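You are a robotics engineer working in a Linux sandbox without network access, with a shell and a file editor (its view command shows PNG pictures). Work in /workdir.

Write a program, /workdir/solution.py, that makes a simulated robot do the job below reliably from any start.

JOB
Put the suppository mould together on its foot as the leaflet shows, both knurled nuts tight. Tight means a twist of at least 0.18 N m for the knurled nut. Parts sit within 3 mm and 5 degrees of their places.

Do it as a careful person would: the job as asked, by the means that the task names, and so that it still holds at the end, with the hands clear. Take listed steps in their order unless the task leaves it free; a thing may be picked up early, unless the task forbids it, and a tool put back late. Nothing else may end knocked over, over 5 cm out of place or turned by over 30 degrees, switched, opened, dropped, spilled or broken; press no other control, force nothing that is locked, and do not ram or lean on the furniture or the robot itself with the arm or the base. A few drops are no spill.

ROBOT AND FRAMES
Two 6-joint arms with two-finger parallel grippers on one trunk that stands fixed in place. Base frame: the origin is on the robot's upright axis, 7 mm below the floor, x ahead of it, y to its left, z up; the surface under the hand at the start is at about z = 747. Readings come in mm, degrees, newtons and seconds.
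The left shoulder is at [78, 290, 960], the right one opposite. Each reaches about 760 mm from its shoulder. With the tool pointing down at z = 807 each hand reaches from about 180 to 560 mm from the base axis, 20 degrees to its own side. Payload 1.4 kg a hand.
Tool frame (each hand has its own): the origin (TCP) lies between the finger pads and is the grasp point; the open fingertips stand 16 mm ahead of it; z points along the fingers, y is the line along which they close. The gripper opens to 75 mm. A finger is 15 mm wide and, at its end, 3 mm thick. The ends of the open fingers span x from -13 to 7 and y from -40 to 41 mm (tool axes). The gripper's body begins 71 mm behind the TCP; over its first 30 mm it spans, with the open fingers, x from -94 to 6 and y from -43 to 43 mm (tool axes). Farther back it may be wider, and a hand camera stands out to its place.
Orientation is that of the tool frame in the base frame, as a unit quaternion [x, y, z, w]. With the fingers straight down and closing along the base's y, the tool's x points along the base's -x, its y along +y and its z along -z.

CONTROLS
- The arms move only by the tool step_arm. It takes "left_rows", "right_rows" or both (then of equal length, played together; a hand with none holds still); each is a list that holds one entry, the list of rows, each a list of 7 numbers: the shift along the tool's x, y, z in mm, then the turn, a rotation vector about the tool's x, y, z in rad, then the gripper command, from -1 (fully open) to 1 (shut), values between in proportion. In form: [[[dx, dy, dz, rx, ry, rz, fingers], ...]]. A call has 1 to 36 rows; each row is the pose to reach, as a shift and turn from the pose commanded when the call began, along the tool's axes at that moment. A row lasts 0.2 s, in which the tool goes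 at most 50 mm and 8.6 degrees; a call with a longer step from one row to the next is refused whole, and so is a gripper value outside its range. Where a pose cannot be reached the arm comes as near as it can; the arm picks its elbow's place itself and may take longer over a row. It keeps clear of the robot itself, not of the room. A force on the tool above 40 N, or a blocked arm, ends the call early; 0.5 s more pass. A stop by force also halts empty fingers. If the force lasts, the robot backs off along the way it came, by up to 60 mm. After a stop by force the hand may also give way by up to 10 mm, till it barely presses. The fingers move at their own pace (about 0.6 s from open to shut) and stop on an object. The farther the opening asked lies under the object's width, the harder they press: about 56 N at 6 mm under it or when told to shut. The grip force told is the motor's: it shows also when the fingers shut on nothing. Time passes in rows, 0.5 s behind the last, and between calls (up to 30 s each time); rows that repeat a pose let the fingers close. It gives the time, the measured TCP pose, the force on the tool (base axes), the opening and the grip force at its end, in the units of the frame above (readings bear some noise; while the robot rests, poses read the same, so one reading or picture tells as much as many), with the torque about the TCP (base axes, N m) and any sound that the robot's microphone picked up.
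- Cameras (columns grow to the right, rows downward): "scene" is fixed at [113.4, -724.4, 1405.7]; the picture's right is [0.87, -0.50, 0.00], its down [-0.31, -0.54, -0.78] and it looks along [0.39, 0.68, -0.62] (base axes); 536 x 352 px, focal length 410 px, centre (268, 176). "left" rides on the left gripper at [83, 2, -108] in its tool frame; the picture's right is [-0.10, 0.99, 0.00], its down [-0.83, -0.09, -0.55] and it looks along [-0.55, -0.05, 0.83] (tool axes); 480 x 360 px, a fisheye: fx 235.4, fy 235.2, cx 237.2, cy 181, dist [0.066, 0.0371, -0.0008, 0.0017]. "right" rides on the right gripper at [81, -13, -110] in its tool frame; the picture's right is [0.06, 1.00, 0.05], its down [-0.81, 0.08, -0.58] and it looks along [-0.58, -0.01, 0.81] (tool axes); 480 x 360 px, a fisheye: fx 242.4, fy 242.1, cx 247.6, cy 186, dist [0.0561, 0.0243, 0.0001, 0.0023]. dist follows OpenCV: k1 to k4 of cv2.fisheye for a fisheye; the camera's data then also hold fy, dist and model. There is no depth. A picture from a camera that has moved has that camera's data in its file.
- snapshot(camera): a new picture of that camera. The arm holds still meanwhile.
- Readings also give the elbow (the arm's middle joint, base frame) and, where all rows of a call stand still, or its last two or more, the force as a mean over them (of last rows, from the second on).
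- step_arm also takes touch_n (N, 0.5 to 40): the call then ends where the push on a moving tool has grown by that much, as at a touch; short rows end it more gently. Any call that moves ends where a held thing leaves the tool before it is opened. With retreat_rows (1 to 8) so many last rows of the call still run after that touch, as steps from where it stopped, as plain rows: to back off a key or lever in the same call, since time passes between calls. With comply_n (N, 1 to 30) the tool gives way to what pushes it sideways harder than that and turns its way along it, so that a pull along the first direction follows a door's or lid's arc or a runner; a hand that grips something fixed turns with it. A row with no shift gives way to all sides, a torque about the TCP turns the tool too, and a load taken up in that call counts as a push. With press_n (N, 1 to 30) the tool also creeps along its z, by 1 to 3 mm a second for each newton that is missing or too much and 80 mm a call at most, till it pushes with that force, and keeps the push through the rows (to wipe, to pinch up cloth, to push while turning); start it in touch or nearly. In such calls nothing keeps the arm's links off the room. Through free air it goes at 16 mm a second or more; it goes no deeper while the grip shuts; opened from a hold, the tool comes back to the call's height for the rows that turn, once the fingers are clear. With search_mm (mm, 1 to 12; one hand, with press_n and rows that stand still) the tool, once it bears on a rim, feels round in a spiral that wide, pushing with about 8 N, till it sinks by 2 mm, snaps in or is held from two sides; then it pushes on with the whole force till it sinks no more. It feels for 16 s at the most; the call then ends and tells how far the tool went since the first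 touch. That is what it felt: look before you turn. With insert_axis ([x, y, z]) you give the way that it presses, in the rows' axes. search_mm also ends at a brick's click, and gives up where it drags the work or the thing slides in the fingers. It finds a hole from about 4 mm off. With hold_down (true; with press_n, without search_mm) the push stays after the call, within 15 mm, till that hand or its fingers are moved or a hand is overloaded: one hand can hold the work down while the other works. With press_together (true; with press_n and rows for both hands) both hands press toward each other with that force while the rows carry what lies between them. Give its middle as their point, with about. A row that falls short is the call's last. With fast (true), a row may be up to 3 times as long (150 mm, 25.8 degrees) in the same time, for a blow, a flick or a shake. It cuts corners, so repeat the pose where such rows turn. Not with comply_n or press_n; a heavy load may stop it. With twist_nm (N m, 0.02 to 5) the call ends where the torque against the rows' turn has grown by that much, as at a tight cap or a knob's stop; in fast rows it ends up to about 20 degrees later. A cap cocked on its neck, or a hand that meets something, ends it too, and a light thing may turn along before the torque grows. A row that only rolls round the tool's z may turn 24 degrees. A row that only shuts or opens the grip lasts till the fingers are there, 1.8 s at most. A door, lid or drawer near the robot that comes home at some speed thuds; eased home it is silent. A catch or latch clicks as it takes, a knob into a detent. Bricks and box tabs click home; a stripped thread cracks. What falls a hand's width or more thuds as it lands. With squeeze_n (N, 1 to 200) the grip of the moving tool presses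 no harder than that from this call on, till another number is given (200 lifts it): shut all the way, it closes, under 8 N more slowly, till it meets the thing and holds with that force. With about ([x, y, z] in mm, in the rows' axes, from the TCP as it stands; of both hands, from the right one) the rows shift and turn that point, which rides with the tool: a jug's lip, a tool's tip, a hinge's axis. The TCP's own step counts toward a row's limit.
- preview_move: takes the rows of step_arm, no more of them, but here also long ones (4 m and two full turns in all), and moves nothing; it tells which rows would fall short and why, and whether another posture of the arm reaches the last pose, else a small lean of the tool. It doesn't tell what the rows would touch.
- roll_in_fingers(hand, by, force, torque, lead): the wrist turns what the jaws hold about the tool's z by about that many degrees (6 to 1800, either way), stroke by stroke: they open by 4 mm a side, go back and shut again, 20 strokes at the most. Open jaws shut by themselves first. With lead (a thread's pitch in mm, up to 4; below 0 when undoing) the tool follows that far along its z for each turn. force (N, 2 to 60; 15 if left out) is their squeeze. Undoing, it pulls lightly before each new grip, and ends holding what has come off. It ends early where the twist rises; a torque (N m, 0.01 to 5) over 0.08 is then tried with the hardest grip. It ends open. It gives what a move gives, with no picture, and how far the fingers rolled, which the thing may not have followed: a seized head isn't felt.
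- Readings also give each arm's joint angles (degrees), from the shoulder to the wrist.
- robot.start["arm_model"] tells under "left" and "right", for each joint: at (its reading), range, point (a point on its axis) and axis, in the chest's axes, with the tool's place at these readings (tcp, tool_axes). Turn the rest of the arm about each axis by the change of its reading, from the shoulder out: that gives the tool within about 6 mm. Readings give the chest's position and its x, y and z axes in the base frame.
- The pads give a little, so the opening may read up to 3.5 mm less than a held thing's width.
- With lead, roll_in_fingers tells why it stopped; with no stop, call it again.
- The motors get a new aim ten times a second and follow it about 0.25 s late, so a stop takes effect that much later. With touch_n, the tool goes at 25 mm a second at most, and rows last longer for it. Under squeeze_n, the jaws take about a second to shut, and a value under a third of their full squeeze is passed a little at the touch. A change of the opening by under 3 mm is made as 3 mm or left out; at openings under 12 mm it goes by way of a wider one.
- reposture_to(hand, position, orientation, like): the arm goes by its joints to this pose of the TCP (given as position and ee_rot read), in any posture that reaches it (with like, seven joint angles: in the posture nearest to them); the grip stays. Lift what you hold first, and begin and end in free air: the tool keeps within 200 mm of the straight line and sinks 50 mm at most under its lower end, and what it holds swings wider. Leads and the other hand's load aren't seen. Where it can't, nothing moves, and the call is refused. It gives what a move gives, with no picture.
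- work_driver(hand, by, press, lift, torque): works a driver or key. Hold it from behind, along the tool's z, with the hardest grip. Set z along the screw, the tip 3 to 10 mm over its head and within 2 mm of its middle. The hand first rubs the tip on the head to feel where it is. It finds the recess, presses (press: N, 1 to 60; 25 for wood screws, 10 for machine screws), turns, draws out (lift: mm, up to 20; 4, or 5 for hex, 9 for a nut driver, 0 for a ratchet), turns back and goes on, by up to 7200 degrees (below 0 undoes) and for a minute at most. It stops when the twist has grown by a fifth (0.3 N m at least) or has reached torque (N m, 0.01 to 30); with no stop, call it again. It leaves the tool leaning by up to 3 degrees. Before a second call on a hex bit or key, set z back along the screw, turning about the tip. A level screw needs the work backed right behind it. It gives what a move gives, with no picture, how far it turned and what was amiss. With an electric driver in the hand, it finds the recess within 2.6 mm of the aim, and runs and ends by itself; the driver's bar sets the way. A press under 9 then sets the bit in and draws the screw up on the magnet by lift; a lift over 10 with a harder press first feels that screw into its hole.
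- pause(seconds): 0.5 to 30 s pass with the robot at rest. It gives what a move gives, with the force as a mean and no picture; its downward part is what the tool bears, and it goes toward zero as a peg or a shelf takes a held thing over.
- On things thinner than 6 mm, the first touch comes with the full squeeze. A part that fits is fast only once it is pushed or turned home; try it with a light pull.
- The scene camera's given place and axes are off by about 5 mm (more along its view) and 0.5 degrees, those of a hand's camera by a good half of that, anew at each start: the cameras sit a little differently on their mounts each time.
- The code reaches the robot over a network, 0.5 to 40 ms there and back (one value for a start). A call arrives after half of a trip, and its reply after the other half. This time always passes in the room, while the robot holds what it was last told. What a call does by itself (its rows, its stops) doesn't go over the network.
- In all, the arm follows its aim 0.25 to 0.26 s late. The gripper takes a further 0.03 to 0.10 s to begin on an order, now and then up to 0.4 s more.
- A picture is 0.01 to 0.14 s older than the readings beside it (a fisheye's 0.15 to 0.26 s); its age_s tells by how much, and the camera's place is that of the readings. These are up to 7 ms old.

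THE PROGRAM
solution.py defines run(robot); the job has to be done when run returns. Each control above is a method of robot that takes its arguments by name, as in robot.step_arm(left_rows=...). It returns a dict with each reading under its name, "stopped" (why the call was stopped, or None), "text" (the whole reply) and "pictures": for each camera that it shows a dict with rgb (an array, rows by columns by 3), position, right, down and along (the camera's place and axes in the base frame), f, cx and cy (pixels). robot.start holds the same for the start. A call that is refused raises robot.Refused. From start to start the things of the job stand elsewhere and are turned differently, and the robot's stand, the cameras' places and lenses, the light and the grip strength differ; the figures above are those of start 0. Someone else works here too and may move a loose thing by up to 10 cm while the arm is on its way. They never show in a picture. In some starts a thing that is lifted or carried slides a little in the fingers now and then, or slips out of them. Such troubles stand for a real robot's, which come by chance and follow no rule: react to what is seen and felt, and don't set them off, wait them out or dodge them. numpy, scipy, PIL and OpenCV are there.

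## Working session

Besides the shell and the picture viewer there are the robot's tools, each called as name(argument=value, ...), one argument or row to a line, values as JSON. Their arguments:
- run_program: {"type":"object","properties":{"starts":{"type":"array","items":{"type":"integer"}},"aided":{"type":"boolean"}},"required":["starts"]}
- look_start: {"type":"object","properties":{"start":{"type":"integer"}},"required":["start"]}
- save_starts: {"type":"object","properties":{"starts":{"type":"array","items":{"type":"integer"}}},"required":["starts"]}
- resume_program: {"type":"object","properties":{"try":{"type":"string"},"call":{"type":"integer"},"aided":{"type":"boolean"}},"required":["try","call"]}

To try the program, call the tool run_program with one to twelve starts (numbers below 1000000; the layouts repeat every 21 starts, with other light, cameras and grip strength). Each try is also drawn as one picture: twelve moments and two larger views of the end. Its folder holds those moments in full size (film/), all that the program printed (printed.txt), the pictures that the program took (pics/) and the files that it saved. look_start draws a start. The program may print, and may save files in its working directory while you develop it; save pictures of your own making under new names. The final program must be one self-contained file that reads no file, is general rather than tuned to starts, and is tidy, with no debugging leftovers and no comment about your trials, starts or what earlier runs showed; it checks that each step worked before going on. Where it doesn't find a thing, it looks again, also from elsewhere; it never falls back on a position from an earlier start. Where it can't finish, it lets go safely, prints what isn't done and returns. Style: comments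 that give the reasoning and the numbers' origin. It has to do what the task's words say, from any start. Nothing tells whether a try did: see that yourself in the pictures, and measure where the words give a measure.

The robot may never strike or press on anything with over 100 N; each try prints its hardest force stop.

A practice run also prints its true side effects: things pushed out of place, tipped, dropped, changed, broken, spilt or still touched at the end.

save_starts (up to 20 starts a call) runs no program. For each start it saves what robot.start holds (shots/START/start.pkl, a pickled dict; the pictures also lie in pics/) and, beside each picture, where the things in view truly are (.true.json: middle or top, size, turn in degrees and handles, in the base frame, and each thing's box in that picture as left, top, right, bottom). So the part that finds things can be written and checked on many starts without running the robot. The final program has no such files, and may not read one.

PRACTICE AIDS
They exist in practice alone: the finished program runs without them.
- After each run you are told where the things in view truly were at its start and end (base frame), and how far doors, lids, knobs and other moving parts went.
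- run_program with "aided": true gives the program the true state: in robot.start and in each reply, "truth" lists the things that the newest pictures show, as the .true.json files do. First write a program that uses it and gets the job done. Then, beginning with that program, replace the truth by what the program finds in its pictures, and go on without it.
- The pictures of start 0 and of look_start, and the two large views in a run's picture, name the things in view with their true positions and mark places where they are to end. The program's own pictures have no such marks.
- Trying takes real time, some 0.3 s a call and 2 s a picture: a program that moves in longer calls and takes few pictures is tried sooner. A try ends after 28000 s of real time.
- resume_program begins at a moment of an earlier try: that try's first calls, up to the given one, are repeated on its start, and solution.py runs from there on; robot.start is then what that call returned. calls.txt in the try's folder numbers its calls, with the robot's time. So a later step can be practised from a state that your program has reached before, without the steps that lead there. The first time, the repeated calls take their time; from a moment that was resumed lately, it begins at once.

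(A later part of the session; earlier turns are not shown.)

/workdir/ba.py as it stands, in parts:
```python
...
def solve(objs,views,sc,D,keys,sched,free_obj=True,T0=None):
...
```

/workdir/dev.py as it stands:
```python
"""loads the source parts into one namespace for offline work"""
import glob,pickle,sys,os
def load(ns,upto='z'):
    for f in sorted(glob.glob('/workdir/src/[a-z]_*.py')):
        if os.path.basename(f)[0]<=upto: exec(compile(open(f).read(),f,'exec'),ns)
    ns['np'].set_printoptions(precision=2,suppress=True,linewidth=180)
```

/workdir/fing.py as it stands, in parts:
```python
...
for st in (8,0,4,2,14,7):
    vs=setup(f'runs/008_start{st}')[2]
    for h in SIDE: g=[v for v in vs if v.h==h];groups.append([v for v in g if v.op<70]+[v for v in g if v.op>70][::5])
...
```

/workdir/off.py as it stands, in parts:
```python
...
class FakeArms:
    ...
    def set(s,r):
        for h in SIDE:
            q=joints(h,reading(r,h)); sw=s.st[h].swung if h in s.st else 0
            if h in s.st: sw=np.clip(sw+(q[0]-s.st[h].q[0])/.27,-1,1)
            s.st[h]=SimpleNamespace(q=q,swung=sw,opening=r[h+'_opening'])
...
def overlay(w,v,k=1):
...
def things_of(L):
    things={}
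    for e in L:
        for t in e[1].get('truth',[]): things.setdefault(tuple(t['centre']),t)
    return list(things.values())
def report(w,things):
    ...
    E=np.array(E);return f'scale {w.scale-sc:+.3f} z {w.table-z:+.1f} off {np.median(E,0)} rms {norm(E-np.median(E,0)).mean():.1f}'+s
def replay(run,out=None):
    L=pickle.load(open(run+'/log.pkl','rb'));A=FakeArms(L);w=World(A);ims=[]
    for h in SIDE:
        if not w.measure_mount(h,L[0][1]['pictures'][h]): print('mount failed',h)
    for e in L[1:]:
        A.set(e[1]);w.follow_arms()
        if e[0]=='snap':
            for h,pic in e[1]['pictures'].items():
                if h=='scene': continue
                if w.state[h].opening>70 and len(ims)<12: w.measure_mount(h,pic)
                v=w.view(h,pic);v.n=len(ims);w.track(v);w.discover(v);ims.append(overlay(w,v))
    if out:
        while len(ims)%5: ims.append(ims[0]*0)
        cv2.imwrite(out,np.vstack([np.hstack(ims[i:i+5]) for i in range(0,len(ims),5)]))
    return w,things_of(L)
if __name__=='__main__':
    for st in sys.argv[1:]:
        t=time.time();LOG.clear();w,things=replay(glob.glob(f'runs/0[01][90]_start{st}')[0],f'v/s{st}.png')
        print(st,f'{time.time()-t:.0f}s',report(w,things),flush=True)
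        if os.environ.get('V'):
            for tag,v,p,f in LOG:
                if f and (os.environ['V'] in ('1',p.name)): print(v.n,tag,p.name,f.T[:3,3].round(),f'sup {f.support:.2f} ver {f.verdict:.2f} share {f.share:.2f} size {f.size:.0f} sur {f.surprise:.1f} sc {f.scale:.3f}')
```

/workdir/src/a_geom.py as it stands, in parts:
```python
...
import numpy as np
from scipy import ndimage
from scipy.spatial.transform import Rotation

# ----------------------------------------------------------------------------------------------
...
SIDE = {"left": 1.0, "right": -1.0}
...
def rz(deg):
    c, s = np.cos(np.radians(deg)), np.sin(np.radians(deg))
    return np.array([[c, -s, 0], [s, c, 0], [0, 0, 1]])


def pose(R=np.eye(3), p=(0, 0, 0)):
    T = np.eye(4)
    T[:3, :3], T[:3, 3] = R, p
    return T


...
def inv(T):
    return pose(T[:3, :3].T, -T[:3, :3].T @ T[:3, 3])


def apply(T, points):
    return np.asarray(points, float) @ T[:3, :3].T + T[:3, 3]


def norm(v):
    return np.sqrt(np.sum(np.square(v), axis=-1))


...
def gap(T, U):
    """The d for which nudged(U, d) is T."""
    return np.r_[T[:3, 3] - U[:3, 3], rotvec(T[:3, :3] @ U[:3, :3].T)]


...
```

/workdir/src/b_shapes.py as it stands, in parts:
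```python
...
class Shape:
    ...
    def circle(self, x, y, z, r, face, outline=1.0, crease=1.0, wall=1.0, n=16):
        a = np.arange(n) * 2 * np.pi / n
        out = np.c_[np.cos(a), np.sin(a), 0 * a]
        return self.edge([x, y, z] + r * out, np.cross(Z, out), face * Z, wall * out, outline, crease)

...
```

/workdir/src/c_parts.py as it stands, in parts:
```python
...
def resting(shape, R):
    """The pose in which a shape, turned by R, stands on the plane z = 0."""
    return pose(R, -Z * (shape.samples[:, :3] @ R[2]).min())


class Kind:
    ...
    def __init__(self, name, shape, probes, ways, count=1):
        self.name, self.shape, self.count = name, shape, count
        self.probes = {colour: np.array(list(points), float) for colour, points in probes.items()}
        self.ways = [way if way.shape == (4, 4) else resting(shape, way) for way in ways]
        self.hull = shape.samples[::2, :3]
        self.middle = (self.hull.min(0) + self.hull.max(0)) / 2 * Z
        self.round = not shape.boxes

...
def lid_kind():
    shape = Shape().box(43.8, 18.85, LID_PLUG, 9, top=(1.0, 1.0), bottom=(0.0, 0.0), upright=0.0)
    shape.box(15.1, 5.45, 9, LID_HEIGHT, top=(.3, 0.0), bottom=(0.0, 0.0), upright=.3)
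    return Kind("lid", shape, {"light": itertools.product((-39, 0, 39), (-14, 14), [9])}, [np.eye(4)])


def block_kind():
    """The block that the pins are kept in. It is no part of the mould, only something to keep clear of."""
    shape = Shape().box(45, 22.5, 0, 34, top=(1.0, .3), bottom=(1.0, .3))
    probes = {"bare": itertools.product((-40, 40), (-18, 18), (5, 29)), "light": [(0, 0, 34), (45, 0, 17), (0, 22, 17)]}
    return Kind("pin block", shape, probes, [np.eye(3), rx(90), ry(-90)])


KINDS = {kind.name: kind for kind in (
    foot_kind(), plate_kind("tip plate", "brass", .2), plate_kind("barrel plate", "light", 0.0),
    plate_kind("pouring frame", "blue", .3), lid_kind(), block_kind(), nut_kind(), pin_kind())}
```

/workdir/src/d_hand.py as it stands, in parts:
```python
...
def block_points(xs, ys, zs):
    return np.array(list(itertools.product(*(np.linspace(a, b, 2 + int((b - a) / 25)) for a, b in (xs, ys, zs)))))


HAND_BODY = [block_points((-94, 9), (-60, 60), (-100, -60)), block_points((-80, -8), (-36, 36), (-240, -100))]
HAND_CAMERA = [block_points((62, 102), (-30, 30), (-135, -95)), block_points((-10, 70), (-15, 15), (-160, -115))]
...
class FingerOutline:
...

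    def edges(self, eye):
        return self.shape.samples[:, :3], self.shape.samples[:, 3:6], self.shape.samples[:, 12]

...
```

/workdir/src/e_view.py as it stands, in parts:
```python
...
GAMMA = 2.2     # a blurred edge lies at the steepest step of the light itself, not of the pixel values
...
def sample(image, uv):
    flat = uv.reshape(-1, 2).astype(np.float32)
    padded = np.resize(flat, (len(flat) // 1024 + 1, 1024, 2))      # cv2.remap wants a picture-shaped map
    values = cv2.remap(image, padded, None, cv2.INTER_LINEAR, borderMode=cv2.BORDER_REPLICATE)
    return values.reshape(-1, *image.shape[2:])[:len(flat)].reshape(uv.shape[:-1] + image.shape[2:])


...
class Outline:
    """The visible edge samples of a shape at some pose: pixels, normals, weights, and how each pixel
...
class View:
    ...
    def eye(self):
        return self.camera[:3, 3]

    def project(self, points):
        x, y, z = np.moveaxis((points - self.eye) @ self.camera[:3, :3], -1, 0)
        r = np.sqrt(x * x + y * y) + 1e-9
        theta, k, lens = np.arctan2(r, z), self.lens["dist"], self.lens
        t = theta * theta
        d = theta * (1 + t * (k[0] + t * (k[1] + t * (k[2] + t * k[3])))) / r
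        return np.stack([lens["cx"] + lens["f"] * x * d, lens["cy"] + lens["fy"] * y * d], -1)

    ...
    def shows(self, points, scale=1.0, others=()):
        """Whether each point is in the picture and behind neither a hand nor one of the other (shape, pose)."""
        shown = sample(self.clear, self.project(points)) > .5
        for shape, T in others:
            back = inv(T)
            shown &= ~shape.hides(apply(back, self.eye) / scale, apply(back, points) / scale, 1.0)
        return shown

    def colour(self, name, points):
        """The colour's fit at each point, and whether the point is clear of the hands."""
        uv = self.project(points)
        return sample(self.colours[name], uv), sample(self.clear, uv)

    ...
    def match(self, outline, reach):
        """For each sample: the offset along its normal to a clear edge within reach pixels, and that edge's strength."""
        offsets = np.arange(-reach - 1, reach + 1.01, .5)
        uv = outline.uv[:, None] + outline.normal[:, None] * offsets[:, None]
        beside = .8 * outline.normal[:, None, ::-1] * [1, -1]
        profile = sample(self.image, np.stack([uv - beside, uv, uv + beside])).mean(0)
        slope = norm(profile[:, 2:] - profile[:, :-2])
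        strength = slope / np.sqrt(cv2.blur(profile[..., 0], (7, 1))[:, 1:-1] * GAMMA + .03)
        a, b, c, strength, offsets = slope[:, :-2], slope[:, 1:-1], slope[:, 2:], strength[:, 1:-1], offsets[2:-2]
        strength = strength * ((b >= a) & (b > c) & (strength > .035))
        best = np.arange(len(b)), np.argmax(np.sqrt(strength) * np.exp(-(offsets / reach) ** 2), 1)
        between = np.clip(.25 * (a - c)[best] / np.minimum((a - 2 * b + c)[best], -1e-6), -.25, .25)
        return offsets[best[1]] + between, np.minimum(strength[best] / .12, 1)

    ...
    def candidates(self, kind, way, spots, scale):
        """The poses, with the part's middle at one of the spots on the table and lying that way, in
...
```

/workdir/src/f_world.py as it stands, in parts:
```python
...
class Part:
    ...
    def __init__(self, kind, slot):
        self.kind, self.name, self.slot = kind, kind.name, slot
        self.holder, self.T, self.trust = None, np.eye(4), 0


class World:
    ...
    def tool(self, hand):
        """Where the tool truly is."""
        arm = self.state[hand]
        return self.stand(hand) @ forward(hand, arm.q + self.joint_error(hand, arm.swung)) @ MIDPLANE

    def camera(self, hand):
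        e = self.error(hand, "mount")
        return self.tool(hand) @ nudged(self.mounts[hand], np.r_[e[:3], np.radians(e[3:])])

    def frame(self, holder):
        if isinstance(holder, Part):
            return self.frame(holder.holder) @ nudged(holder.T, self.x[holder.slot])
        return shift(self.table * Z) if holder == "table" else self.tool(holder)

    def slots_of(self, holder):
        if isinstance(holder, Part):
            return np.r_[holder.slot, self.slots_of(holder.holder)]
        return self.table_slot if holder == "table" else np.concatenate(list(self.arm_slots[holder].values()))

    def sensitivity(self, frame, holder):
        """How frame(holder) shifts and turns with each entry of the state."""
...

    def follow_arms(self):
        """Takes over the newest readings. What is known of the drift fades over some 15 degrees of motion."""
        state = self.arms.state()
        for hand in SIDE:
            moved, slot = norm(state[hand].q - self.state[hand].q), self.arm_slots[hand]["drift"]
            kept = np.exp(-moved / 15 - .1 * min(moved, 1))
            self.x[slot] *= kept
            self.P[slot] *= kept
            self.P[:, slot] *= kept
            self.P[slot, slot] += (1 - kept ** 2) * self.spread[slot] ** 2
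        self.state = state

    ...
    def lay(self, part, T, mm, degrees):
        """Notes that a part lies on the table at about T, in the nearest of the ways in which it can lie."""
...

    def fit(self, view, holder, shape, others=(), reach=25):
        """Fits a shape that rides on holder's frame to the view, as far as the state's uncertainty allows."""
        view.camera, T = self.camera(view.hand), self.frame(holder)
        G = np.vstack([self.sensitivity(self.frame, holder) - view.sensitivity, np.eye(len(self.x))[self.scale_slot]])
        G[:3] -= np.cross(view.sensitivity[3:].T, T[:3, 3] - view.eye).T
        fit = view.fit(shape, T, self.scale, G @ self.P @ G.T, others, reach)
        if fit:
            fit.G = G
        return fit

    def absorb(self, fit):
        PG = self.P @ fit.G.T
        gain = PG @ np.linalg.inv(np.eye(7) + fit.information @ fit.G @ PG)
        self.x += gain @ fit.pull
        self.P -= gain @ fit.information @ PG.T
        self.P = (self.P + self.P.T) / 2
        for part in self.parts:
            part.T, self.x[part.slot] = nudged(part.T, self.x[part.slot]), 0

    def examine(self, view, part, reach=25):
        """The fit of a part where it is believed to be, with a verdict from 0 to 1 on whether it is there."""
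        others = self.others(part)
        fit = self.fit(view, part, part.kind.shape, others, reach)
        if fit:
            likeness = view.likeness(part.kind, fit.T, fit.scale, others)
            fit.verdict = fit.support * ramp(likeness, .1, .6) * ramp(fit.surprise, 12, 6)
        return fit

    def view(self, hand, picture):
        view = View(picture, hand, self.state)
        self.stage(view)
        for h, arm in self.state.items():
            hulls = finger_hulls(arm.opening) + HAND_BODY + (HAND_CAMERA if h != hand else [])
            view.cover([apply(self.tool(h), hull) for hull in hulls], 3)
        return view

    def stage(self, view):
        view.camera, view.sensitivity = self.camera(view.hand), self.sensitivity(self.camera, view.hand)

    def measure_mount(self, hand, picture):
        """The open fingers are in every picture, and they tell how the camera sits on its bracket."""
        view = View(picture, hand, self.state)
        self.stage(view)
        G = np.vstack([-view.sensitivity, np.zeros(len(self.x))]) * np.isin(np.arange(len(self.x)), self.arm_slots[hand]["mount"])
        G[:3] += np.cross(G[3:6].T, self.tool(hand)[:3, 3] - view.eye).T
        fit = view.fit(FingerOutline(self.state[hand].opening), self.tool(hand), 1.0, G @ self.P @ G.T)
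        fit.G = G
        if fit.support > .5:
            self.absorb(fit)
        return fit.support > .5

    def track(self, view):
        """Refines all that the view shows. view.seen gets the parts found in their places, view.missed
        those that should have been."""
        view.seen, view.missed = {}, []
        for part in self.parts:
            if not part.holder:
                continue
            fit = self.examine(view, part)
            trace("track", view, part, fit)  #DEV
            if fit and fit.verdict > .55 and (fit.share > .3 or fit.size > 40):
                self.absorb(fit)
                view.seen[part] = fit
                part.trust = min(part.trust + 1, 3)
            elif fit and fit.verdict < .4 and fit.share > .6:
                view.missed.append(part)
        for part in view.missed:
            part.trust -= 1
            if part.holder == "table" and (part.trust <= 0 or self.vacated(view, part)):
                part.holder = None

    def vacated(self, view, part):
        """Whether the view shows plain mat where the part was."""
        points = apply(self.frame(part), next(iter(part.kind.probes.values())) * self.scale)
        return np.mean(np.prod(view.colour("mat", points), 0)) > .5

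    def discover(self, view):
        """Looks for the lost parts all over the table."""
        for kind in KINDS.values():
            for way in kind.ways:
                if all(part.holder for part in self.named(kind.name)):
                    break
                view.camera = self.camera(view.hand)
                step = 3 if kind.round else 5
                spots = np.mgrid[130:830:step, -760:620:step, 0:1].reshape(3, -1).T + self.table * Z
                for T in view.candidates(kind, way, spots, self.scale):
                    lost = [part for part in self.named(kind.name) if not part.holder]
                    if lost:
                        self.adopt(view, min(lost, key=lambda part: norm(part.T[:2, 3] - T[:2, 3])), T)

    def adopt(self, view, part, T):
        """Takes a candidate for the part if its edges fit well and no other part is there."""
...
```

```bash
cd /workdir && python3 - <<'EOF'
s=open('/workdir/src/e_view.py').read()
s=s.replace('''        profile = sample(self.image, np.stack([uv - beside, uv, uv + beside])).mean(0)
        slope = norm(profile[:, 2:] - profile[:, :-2])
        strength = slope / np.sqrt(cv2.blur(profile[..., 0], (7, 1))[:, 1:-1] * GAMMA + .03)
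''','''        lines = sample(self.image, np.stack([uv - beside, uv, uv + beside]))
        profile = lines.mean(0)
        slope = norm(profile[:, 2:] - profile[:, :-2])
        parallel = norm(lines[2] - lines[0])[:, 1:-1] < 1.1 * slope        # to within 35 degrees
        strength = parallel * slope / np.sqrt(cv2.blur(profile[..., 0], (7, 1))[:, 1:-1] * GAMMA + .03)
''')
open('/workdir/src/e_view.py','w').write(s)
s=open('/workdir/src/f_world.py').read()
s=s.replace('''        self.holder, self.T, self.trust = None, np.eye(4), 0
''','''        self.holder, self.T = None, np.eye(4)
''')
s=s.replace('''    def follow_arms(self):
        """Takes over the newest readings. What is known of the drift fades over some 15 degrees of motion."""
        state = self.arms.state()
''','''    def follow(self, state):
        """Takes over the arms' readings. What is known of the drift fades over some 15 degrees of motion."""
''')
s=s.replace('''    def stage(self, view):
''','''    def stage(self, view):
        self.follow(view.state)
''')
a=s.index("    def track(self, view):")
s=s[:a]+'''    def track(self, view):
        """Refines all that the view shows. view.seen gets the parts found in their places, view.missed
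        those that should have been. The clearest fits go first and narrow the search for the rest."""
        self.stage(view)
        view.seen, fits = {}, {}
        for needed in (.88, .72):
            for part in self.parts:
                if part.holder and part not in view.seen:
                    fit = fits[part] = self.examine(view, part)
                    if fit and fit.verdict > needed and (fit.share > .3 or fit.size > 40):
                        self.absorb(fit)
                        view.seen[part] = fit
        view.camera = self.camera(view.hand)
        view.missed = [part for part, fit in fits.items() if fit and part not in view.seen and fit.share > .5]
        view.fits = fits  #DEV

    def vacated(self, view, part):
        """Whether the view shows plain mat where the part was."""
        points = apply(self.frame(part), next(iter(part.kind.probes.values())) * self.scale)
        return np.mean(np.prod(view.colour("mat", points), 0)) > .5

    def sightings(self, view, part):
        """The good fits of a lost part anywhere on the table, away from the parts that are known."""
        self.stage(view)
        kind, found = part.kind, []
        step = 3 if kind.round else 5
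        spots = np.mgrid[130:830:step, -760:620:step, 0:1].reshape(3, -1).T + self.table * Z
        for other in self.parts:
            if other.holder and other.holder not in SIDE:
                spots = spots[self.distance(other, spots + 8 * Z) > 5]
        for way in kind.ways:
            for T in view.candidates(kind, way, spots, self.scale):
                self.lay(part, T, 100, 20)
                fit = self.examine(view, part, reach=8)
                part.holder = None
                if fit and fit.verdict > .75 and (fit.share > .7 or fit.share > .4 and fit.size > 50):
                    fit.view, fit.camera, fit.merit = view, view.camera, fit.size * (fit.verdict - .7)
                    found.append(fit)
        return found

    def discover(self, views, parts):
        """Looks for lost parts in these views; the clearest sighting of each counts."""
        for name in KINDS:
            lost = [part for part in parts if part.name == name and not part.holder]
            found = [fit for view in views for fit in self.sightings(view, lost[0])] if lost else []
            while lost and found:
                best = max(found, key=lambda fit: fit.merit)
                middle = apply(best.T, KINDS[name].middle)
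                found = [fit for fit in found if norm(apply(fit.T, KINDS[name].middle) - middle) > 22]
                part = min(lost, key=lambda p: norm(p.T[:2, 3] - best.T[:2, 3]))
                self.stage(best.view)
                self.lay(part, best.T, 100, 20)
                fit = self.examine(best.view, part, reach=8)
                if fit and fit.verdict > .72:
                    self.absorb(fit)
                    best.view.seen[part] = fit
                    lost.remove(part)
                else:
                    part.holder = None

    def calibrate(self, views):
        """The first estimate. The readings are degrees off, too far for the filter to begin from, so the
        large parts are found in each view by itself, and the arms' errors are adjusted till the views agree."""
        seen = []
        for part in self.parts[:4]:
            fits = [max(found, key=lambda fit: fit.merit) for view in views if (found := self.sightings(view, part))]
            groups = [[f for f in fits if norm(f.T[:3, 3] - fit.T[:3, 3]) < 70] for fit in fits]
            group = max(groups, key=lambda g: sum(fit.merit for fit in g), default=[])
            seen += [(part, fit) for fit in sorted(group, key=lambda fit: fit.merit)]
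        for part, fit in seen:
            self.lay(part, fit.T, 100, 20)
        free = np.flatnonzero(np.diag(self.P))
        drift = np.concatenate([slots["drift"] for slots in self.arm_slots.values()])
        prior, mean = np.linalg.inv(self.P[np.ix_(free, free)]), self.x[free]
        for tolerance in (3000, 1000, 300, 100, 30, 20):
            H, b = prior.copy(), prior @ (mean - self.x[free])
            for part, fit in seen:
                self.stage(fit.view)
                T, G = fit.view.camera @ inv(fit.camera) @ fit.T, self.relative(fit.view, part)
                if T[:3, 0] @ self.frame(part)[:3, 0] < 0:
                    T = T @ pose(rz(180))
                error = np.r_[gap(T, self.frame(part)), fit.scale - self.scale]
                turn = block_diag(*[fit.view.camera[:3, :3] @ fit.camera[:3, :3].T] * 2, 1)
                W = turn @ fit.information @ turn.T
                W = np.linalg.solve(np.eye(7) + W @ (G[:, drift] * self.spread[drift] ** 2) @ G[:, drift].T, W)
                W /= 1 + error @ W @ error / tolerance
                G[:, drift] = 0
                H += G[:, free].T @ W @ G[:, free]
                b += G[:, free].T @ W @ error
            self.x[free] += np.linalg.solve(H, b)
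        # The same pictures go through the filter next, so most of the certainty is given back.
        self.P[np.ix_(free, free)] = np.linalg.inv(prior + (H - prior) / 20)
        self.fold()
'''
s=s.replace('''        view.camera, T = self.camera(view.hand), self.frame(holder)
        G = np.vstack([self.sensitivity(self.frame, holder) - view.sensitivity, np.eye(len(self.x))[self.scale_slot]])
        G[:3] -= np.cross(view.sensitivity[3:].T, T[:3, 3] - view.eye).T
        fit = view.fit(shape, T, self.scale, G @ self.P @ G.T, others, reach)
        if fit:
            fit.G = G
        return fit
''','''        G = np.vstack([self.sensitivity(self.frame, holder) - view.sensitivity, np.eye(len(self.x))[self.scale_slot]])
        G[:3] -= np.cross(view.sensitivity[3:].T, self.frame(holder)[:3, 3] - view.eye).T
        return G
''').replace('''    def fit(self, view, holder, shape, others=(), reach=25):
        """Fits a shape that rides on holder's frame to the view, as far as the state's uncertainty allows."""
''','''    def relative(self, view, holder):
        """How a frame as seen from the view's camera, and the scale, change with each entry of the state."""
''')
s=s.replace('''        self.P = (self.P + self.P.T) / 2
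        for part''','''        self.P = (self.P + self.P.T) / 2
        self.fold()

    def fold(self):
        for part''')
s=s.replace('''        others = self.others(part)
        fit = self.fit(view, part, part.kind.shape, others, reach)
        if fit:
            likeness = view.likeness(part.kind, fit.T, fit.scale, others)
            fit.verdict =''','''        view.camera = self.camera(view.hand)
        others, G = self.others(part), self.relative(view, part)
        fit = view.fit(part.kind.shape, self.frame(part), self.scale, G @ self.P @ G.T, others, reach)
        if fit:
            likeness = view.likeness(part.kind, fit.T, fit.scale, others)
            fit.G, fit.verdict = G,''')
s=s.replace('''        G = np.vstack([-view.sensitivity, np.zeros(len(self.x))]) * np.isin(np.arange(len(self.x)), self.arm_slots[hand]["mount"])
        G[:3] += np.cross(G[3:6].T, self.tool(hand)[:3, 3] - view.eye).T
''','''        G = self.relative(view, hand)
''')
open('/workdir/src/f_world.py','w').write(s)
s=open('/workdir/src/a_geom.py').read()
s=s.replace("from scipy import ndimage\n","from scipy import ndimage\nfrom scipy.linalg import block_diag\n",1)
open('/workdir/src/a_geom.py','w').write(s)
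s=open('/workdir/src/b_shapes.py').read()
s+='''
    def distance(self, points):
        """How far each point lies outside the solids; negative inside."""
        beyond = [abs(points - (z0 + z1) / 2 * Z) - [hx, hy, (z1 - z0) / 2] for hx, hy, z0, z1 in self.boxes]
        beyond += [np.stack([np.hypot(points[..., 0] - x, points[..., 1]) - r, abs(points[..., 2] - (z0 + z1) / 2) - (z1 - z0) / 2], -1)
                   for x, z0, z1, r in self.cylinders]
        return np.min([norm(np.maximum(d, 0)) + np.minimum(d.max(-1), 0) for d in beyond], 0)
'''
open('/workdir/src/b_shapes.py','w').write(s)
s=open('/workdir/src/f_world.py').read()
s=s.replace('''    def slots_of(self, holder):''','''    def distance(self, part, points):
        return part.kind.shape.distance(apply(inv(self.frame(part)), points) / self.scale) * self.scale

    def slots_of(self, holder):''')
open('/workdir/src/f_world.py','w').write(s)
s=open('/workdir/src/c_parts.py').read()
s=s.replace("lid_kind(), block_kind(), nut","block_kind(), lid_kind(), nut")
open('/workdir/src/c_parts.py','w').write(s)
s=open('/workdir/off.py').read()
a=s.index("def replay");s=s[:a]+'''def replay(run,out=None):
    L=pickle.load(open(run+'/log.pkl','rb'));A=FakeArms(L);w=World(A);ims=[];views=[]
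    for h in SIDE:
        if not w.measure_mount(h,L[0][1]['pictures'][h]): print('mount failed',h)
    for e in L[1:]:
        A.set(e[1]);w.follow(A.state())
        if e[0]=='snap':
            for h,pic in e[1]['pictures'].items():
                if h=='scene': continue
                if w.state[h].opening>70 and len(views)<12: w.measure_mount(h,pic)
                v=w.view(h,pic);v.n=len(views);views.append(v)
    w.calibrate(views)
    for v in views: w.track(v)
    w.discover(views,w.parts)
    for v in views: w.track(v);ims.append(overlay(w,v))
    for p in w.parts: p.trust=sum(p in v.seen for v in views)
    if out:
        while len(ims)%5: ims.append(ims[0]*0)
        cv2.imwrite(out,np.vstack([np.hstack(ims[i:i+5]) for i in range(0,len(ims),5)]))
    w.views=views
    return w,things_of(L)
if __name__=='__main__':
    for st in sys.argv[1:]:
        t=time.time();w,things=replay(glob.glob(f'runs/0[01][90]_start{st}')[0],f'v/s{st}.png')
        print(st,f'{time.time()-t:.0f}s',report(w,things),'seen',sum(len(v.seen) for v in w.views),'missed',' '.join(f'{v.n}:{p.name[:5]}{v.fits[p].verdict*100:.0f}' for v in w.views for p in v.missed),flush=True)
'''
open('/workdir/off.py','w').write(s)
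EOF
export OMP_NUM_THREADS=1 OPENBLAS_NUM_THREADS=1; python3 off.py 15 0 1
```

```text
15 22s scale +0.017 z -2.0 off [ -0.09 -11.2 ] rms 7.0 WRONG barrel plate [ 551.16 -567.28  741.06] weak nut TILT nut seen 55 missed 0:nut48 2:guide69 4:pin b42 4:nut17 4:guide42 4:guide41 5:foot59 5:barre7 5:nut72 6:barre2 6:pin b68 6:nut30 6:guide60 7:nut67 7:guide45 8:pouri7 8:guide64 10:barre5 12:foot59 12:guide61 12:guide56 15:nut70
0 20s scale -0.005 z +0.5 off [-8.62 -4.19] rms 2.9 seen 63 missed 0:foot33 0:lid23 0:nut20 0:guide20 1:guide67 2:barre13 4:barre67 4:guide64 5:guide61 7:barre36 8:barre22 8:pin b72 9:nut67 10:nut65 12:foot71 12:barre14 17:barre37
1 23s scale +0.005 z +0.3 off [-1.77 -4.69] rms 2.2 seen 62 missed 3:nut22 4:guide53 9:pouri6 9:nut3 10:guide67 11:nut18 12:foot42 17:foot70 17:barre46 17:pin b51 17:nut64
```

View /workdir/v/s15.png

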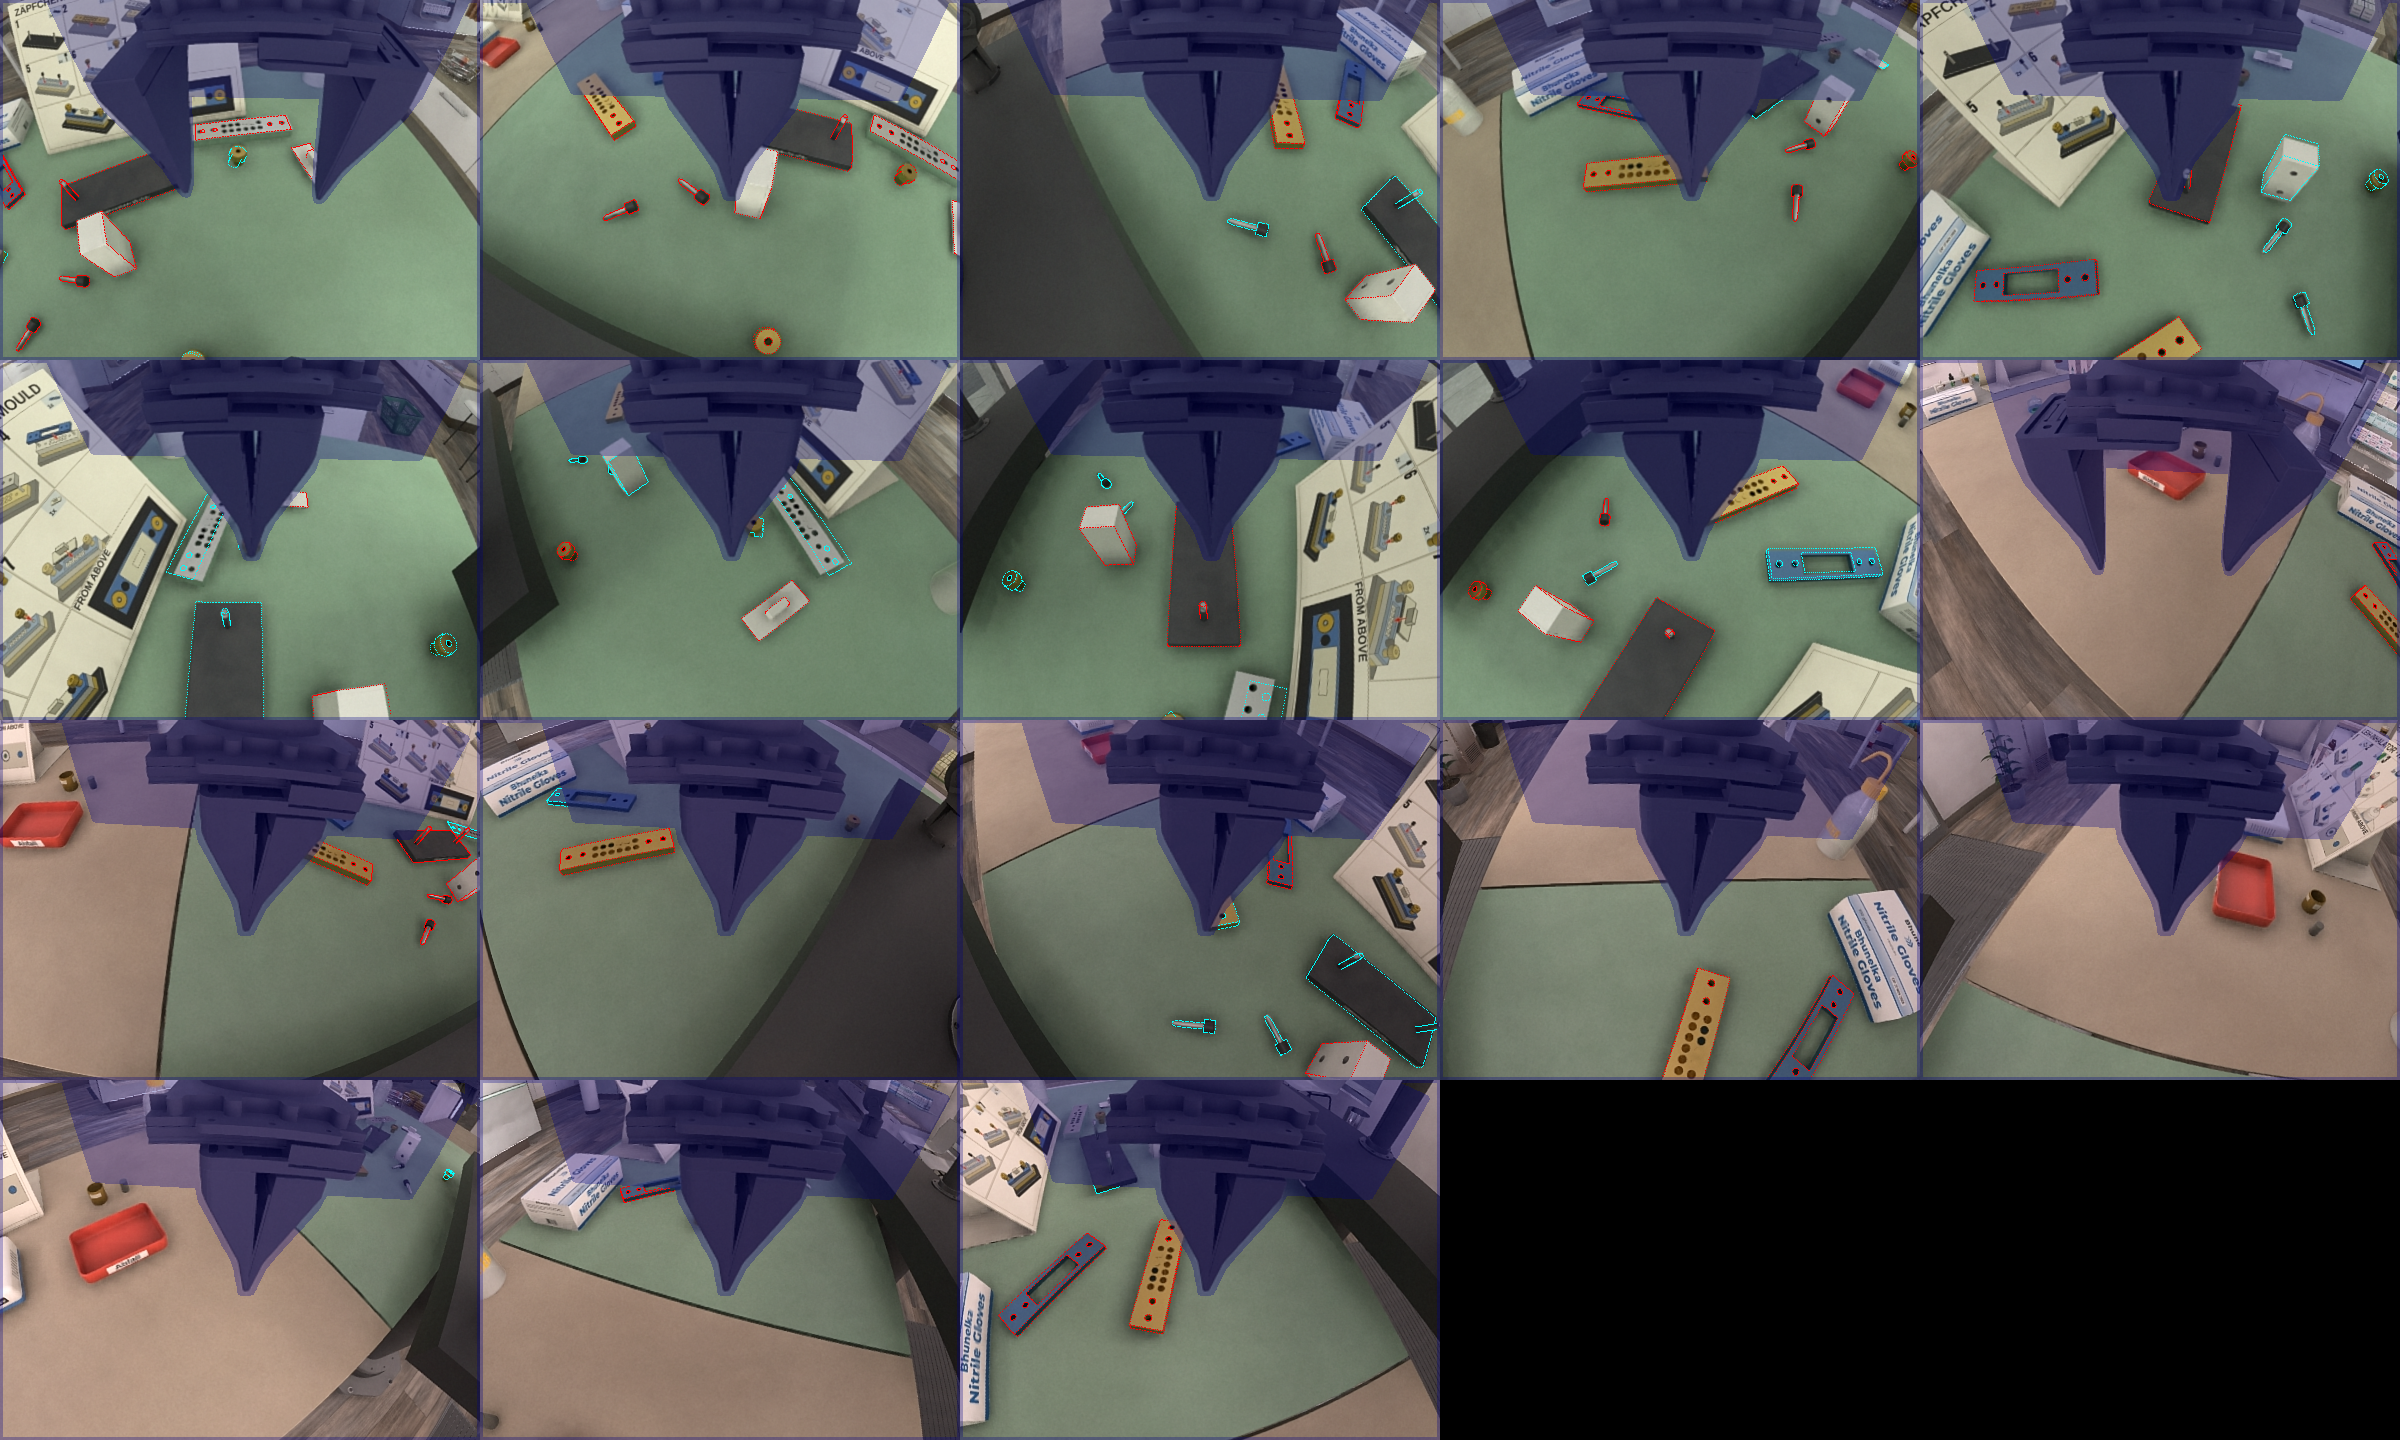

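```bash
cd /workdir && python3 - <<'EOF'
s=open('/workdir/src/b_shapes.py').read()
s=s.replace('''    def edges(self, eye):''','''    def hull(self):
        """Points along the solids' upper and lower rims, at most 12 mm apart."""
        points = [(x + r * np.cos(a), r * np.sin(a), z) for x, z0, z1, r in self.cylinders
                  for z in (z0, z1) for a in np.arange(8) * np.pi / 4]
        for hx, hy, z0, z1 in self.boxes:
            xs, ys = (np.linspace(-h, h, 2 + int(h / 6)) for h in (hx, hy))
            points += [(x, y, z) for x in xs for y in ys for z in (z0, z1) if abs(x) == hx or abs(y) == hy]
        return np.array(points)

    def edges(self, eye):''')
open('/workdir/src/b_shapes.py','w').write(s)
s=open('/workdir/src/c_parts.py').read()
s=s.replace("shape.samples[:, :3] @ R[2]","shape.hull() @ R[2]").replace("self.hull = shape.samples[::2, :3]","self.hull = shape.hull()")
open('/workdir/src/c_parts.py','w').write(s)
s=open('/workdir/src/d_hand.py').read()
s=s.replace('''HAND_BODY = [block_points((-94, 9), (-60, 60), (-100, -60)), block_points((-80, -8), (-36, 36), (-240, -100))]''','''HAND_BODY = [block_points((-94, 7), (-50, 50), (-100, -64)), block_points((-80, -8), (-36, 36), (-240, -100))]''')
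open('/workdir/src/d_hand.py','w').write(s)
s=open('/workdir/off.py').read()
s=s.replace("if w.state[h].opening>70 and len(views)<12: w.measure_mount(h,pic)","if w.state[h].opening>70 and len(views)<12: w.measure_mount(h,pic);continue")
open('/workdir/off.py','w').write(s)
EOF
export OMP_NUM_THREADS=1 OPENBLAS_NUM_THREADS=1; (python3 off.py 0 1 2 3 4 5 6 7 8 9 10 > v/o1.txt &  python3 off.py 11 12 13 14 15 16 17 18 19 20 > v/o2.txt; wait); cat v/o1.txt v/o2.txt | cut -c1-250
```

```text
0 20s scale -0.004 z -0.9 off [-8.38 -4.62] rms 1.7 seen 71 missed 0:guide66 3:guide65 8:foot68 8:nut69 10:foot71 13:nut47 13:guide50 13:guide61
1 22s scale +0.011 z +0.5 off [ 1.16 -5.04] rms 2.8 seen 73 missed 3:guide60 8:guide70
2 21s scale +0.010 z +1.8 off [-1.51 -3.13] rms 2.2 seen 73 missed 3:guide66 7:guide66 8:guide68 11:nut68
3 20s scale -0.002 z -1.8 off [-2.33  0.37] rms 0.5 seen 82 missed 7:pin b69
4 19s scale -0.003 z -1.7 off [-1.24 -3.25] rms 1.4 seen 72 missed 0:guide69 2:guide58 3:guide63 9:guide66 10:guide69 13:nut66 13:guide59
5 21s scale +0.007 z +3.6 off [4.92 1.32] rms 1.3 seen 70 missed 1:guide64 2:guide62 7:guide69 8:guide64 9:guide63 10:guide60 10:guide70
6 22s scale -0.005 z -6.2 off [-0.16  0.94] rms 1.2 seen 71 missed 0:nut32 2:guide37 3:nut28 4:guide70 8:guide45 8:guide46 11:pin b31 13:nut42 13:nut61 13:guide58
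7 23s scale +0.004 z -0.7 off [-2.35 -1.32] rms 1.1 seen 69 missed 0:guide72 2:guide64 5:barre66 7:pin b67 15:guide68
8 23s scale +0.013 z +3.9 off [ 8.59 -0.76] rms 2.6 seen 81 missed 5:nut72 7:guide62 8:guide68 10:guide64
9 25s scale +0.010 z +2.4 off [ 6.81 -1.84] rms 1.5 seen 70 missed 2:guide61 5:guide60 8:guide70 9:guide71 13:nut68 15:pin b72
10 24s scale +0.009 z +2.9 off [-2.95  4.1 ] rms 2.5 seen 72 missed 0:guide57 2:foot66 3:nut71 7:guide68 8:nut68
11 20s scale +0.006 z -0.8 off [-2.3  -3.57] rms 1.9 seen 68 missed 2:guide69 8:foot66 8:barre63 8:nut66 8:nut55 11:guide71 13:nut11
12 23s scale +0.002 z -0.9 off [-5.37  1.54] rms 1.1 seen 75 missed 3:guide67 13:nut66 13:nut67
13 21s scale +0.000 z -3.4 off [-4.39  0.95] rms 0.8 seen 69 missed 3:guide72 5:guide49 7:nut69 8:nut70 8:guide70 13:guide64
14 21s scale +0.009 z +2.9 off [-4.98  2.16] rms 2.0 seen 72 missed 2:guide69 8:guide69
15 22s scale +0.018 z +1.4 off [-0.67 -9.14] rms 4.3 weak nut TILT nut seen 65 missed 2:guide68 4:pin b72 4:nut70 5:nut10 7:guide64 10:guide66 13:nut54
16 19s scale +0.002 z -2.4 off [ 0.79 -0.75] rms 0.5 MISSING guide pin seen 71 missed 8:tip p68 13:nut67
17 19s scale -0.000 z -5.0 off [-2.4  -5.34] rms 1.9 seen 64 missed 3:guide67 6:nut63 7:nut69 7:guide67 8:foot67 15:guide65
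18 22s scale +0.011 z -0.1 off [-2.83  0.47] rms 1.9 seen 75 missed 10:guide54 11:guide61
19 22s scale +0.006 z +2.1 off [7.01 0.56] rms 1.3 seen 64 missed 1:foot66 1:guide69 3:nut71 3:guide70 7:nut68 7:guide64 10:guide72
20 24s scale +0.002 z -0.9 off [ 2.73 -1.17] rms 0.7 seen 77 missed 8:guide65 13:guide11
```

```bash
cd /workdir && sed -i "s/if w.state\[h\].opening>70 and len(views)<12:/if w.state[h].opening>70 and '008' not in run:/" off.py && cat > t6.py <<'EOF'
from off import *
def crop(w,v,p,r=45,size=300,draw=True):
    f=v.fits[p];c=v.project(apply(f.T,p.kind.middle));r=r*v.lens['f']/norm(f.T[:3,3]-v.eye)*.75;k=size/(2*r)
    M=np.array([[-k,0,size/2+k*c[0]],[0,-k,size/2+k*c[1]]]);im=cv2.warpAffine(np.ascontiguousarray(v.lens['rgb'][...,::-1]),M,(size,size),flags=cv2.INTER_CUBIC)
    o=Outline(v,p.kind.shape,w.frame(p),w.scale,w.others(p));off,st=v.match(o,2)
    for u,a,b in zip(o.uv,off,st): cv2.circle(im,tuple(np.round(M@np.r_[u,1]).astype(int)),1,(0,0,255) if b>0 and abs(a)<.9 else (255,255,0) if b>0 else (255,0,255),-1)
    cv2.putText(im,f'{f.support:.2f}',(3,15),0,.5,(0,255,255));return im
if __name__=='__main__':
  rows=[]
  for st in (0,8,7):
    w,th=replay(f'runs/008_start{st}');print(report(w,th));C={'guide pin':[],'nut':[]}
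    for v in w.views:
        w.track(v)
        for p,f in v.fits.items():
            if f and p.name in C and f.share>.9: C[p.name].append((norm(f.T[:3,3]-v.eye),crop(w,v,p,45 if p.name!='nut' else 32)))
    rows.append(np.hstack([x[1] for n,k in (('guide pin',4),('nut',2)) for x in sorted(C[n],key=lambda x:x[0])[:k]]))
  cv2.imwrite('v/m.png',np.vstack(rows))
EOF
export OMP_NUM_THREADS=1 OPENBLAS_NUM_THREADS=1; python3 t6.py
```

```text
scale +0.004 z -1.5 off [-4.7  -5.64] rms 1.7
scale -0.001 z -2.2 off [ 5.93 -0.88] rms 0.9
scale +0.004 z -1.5 off [-2.09 -0.59] rms 0.7
```

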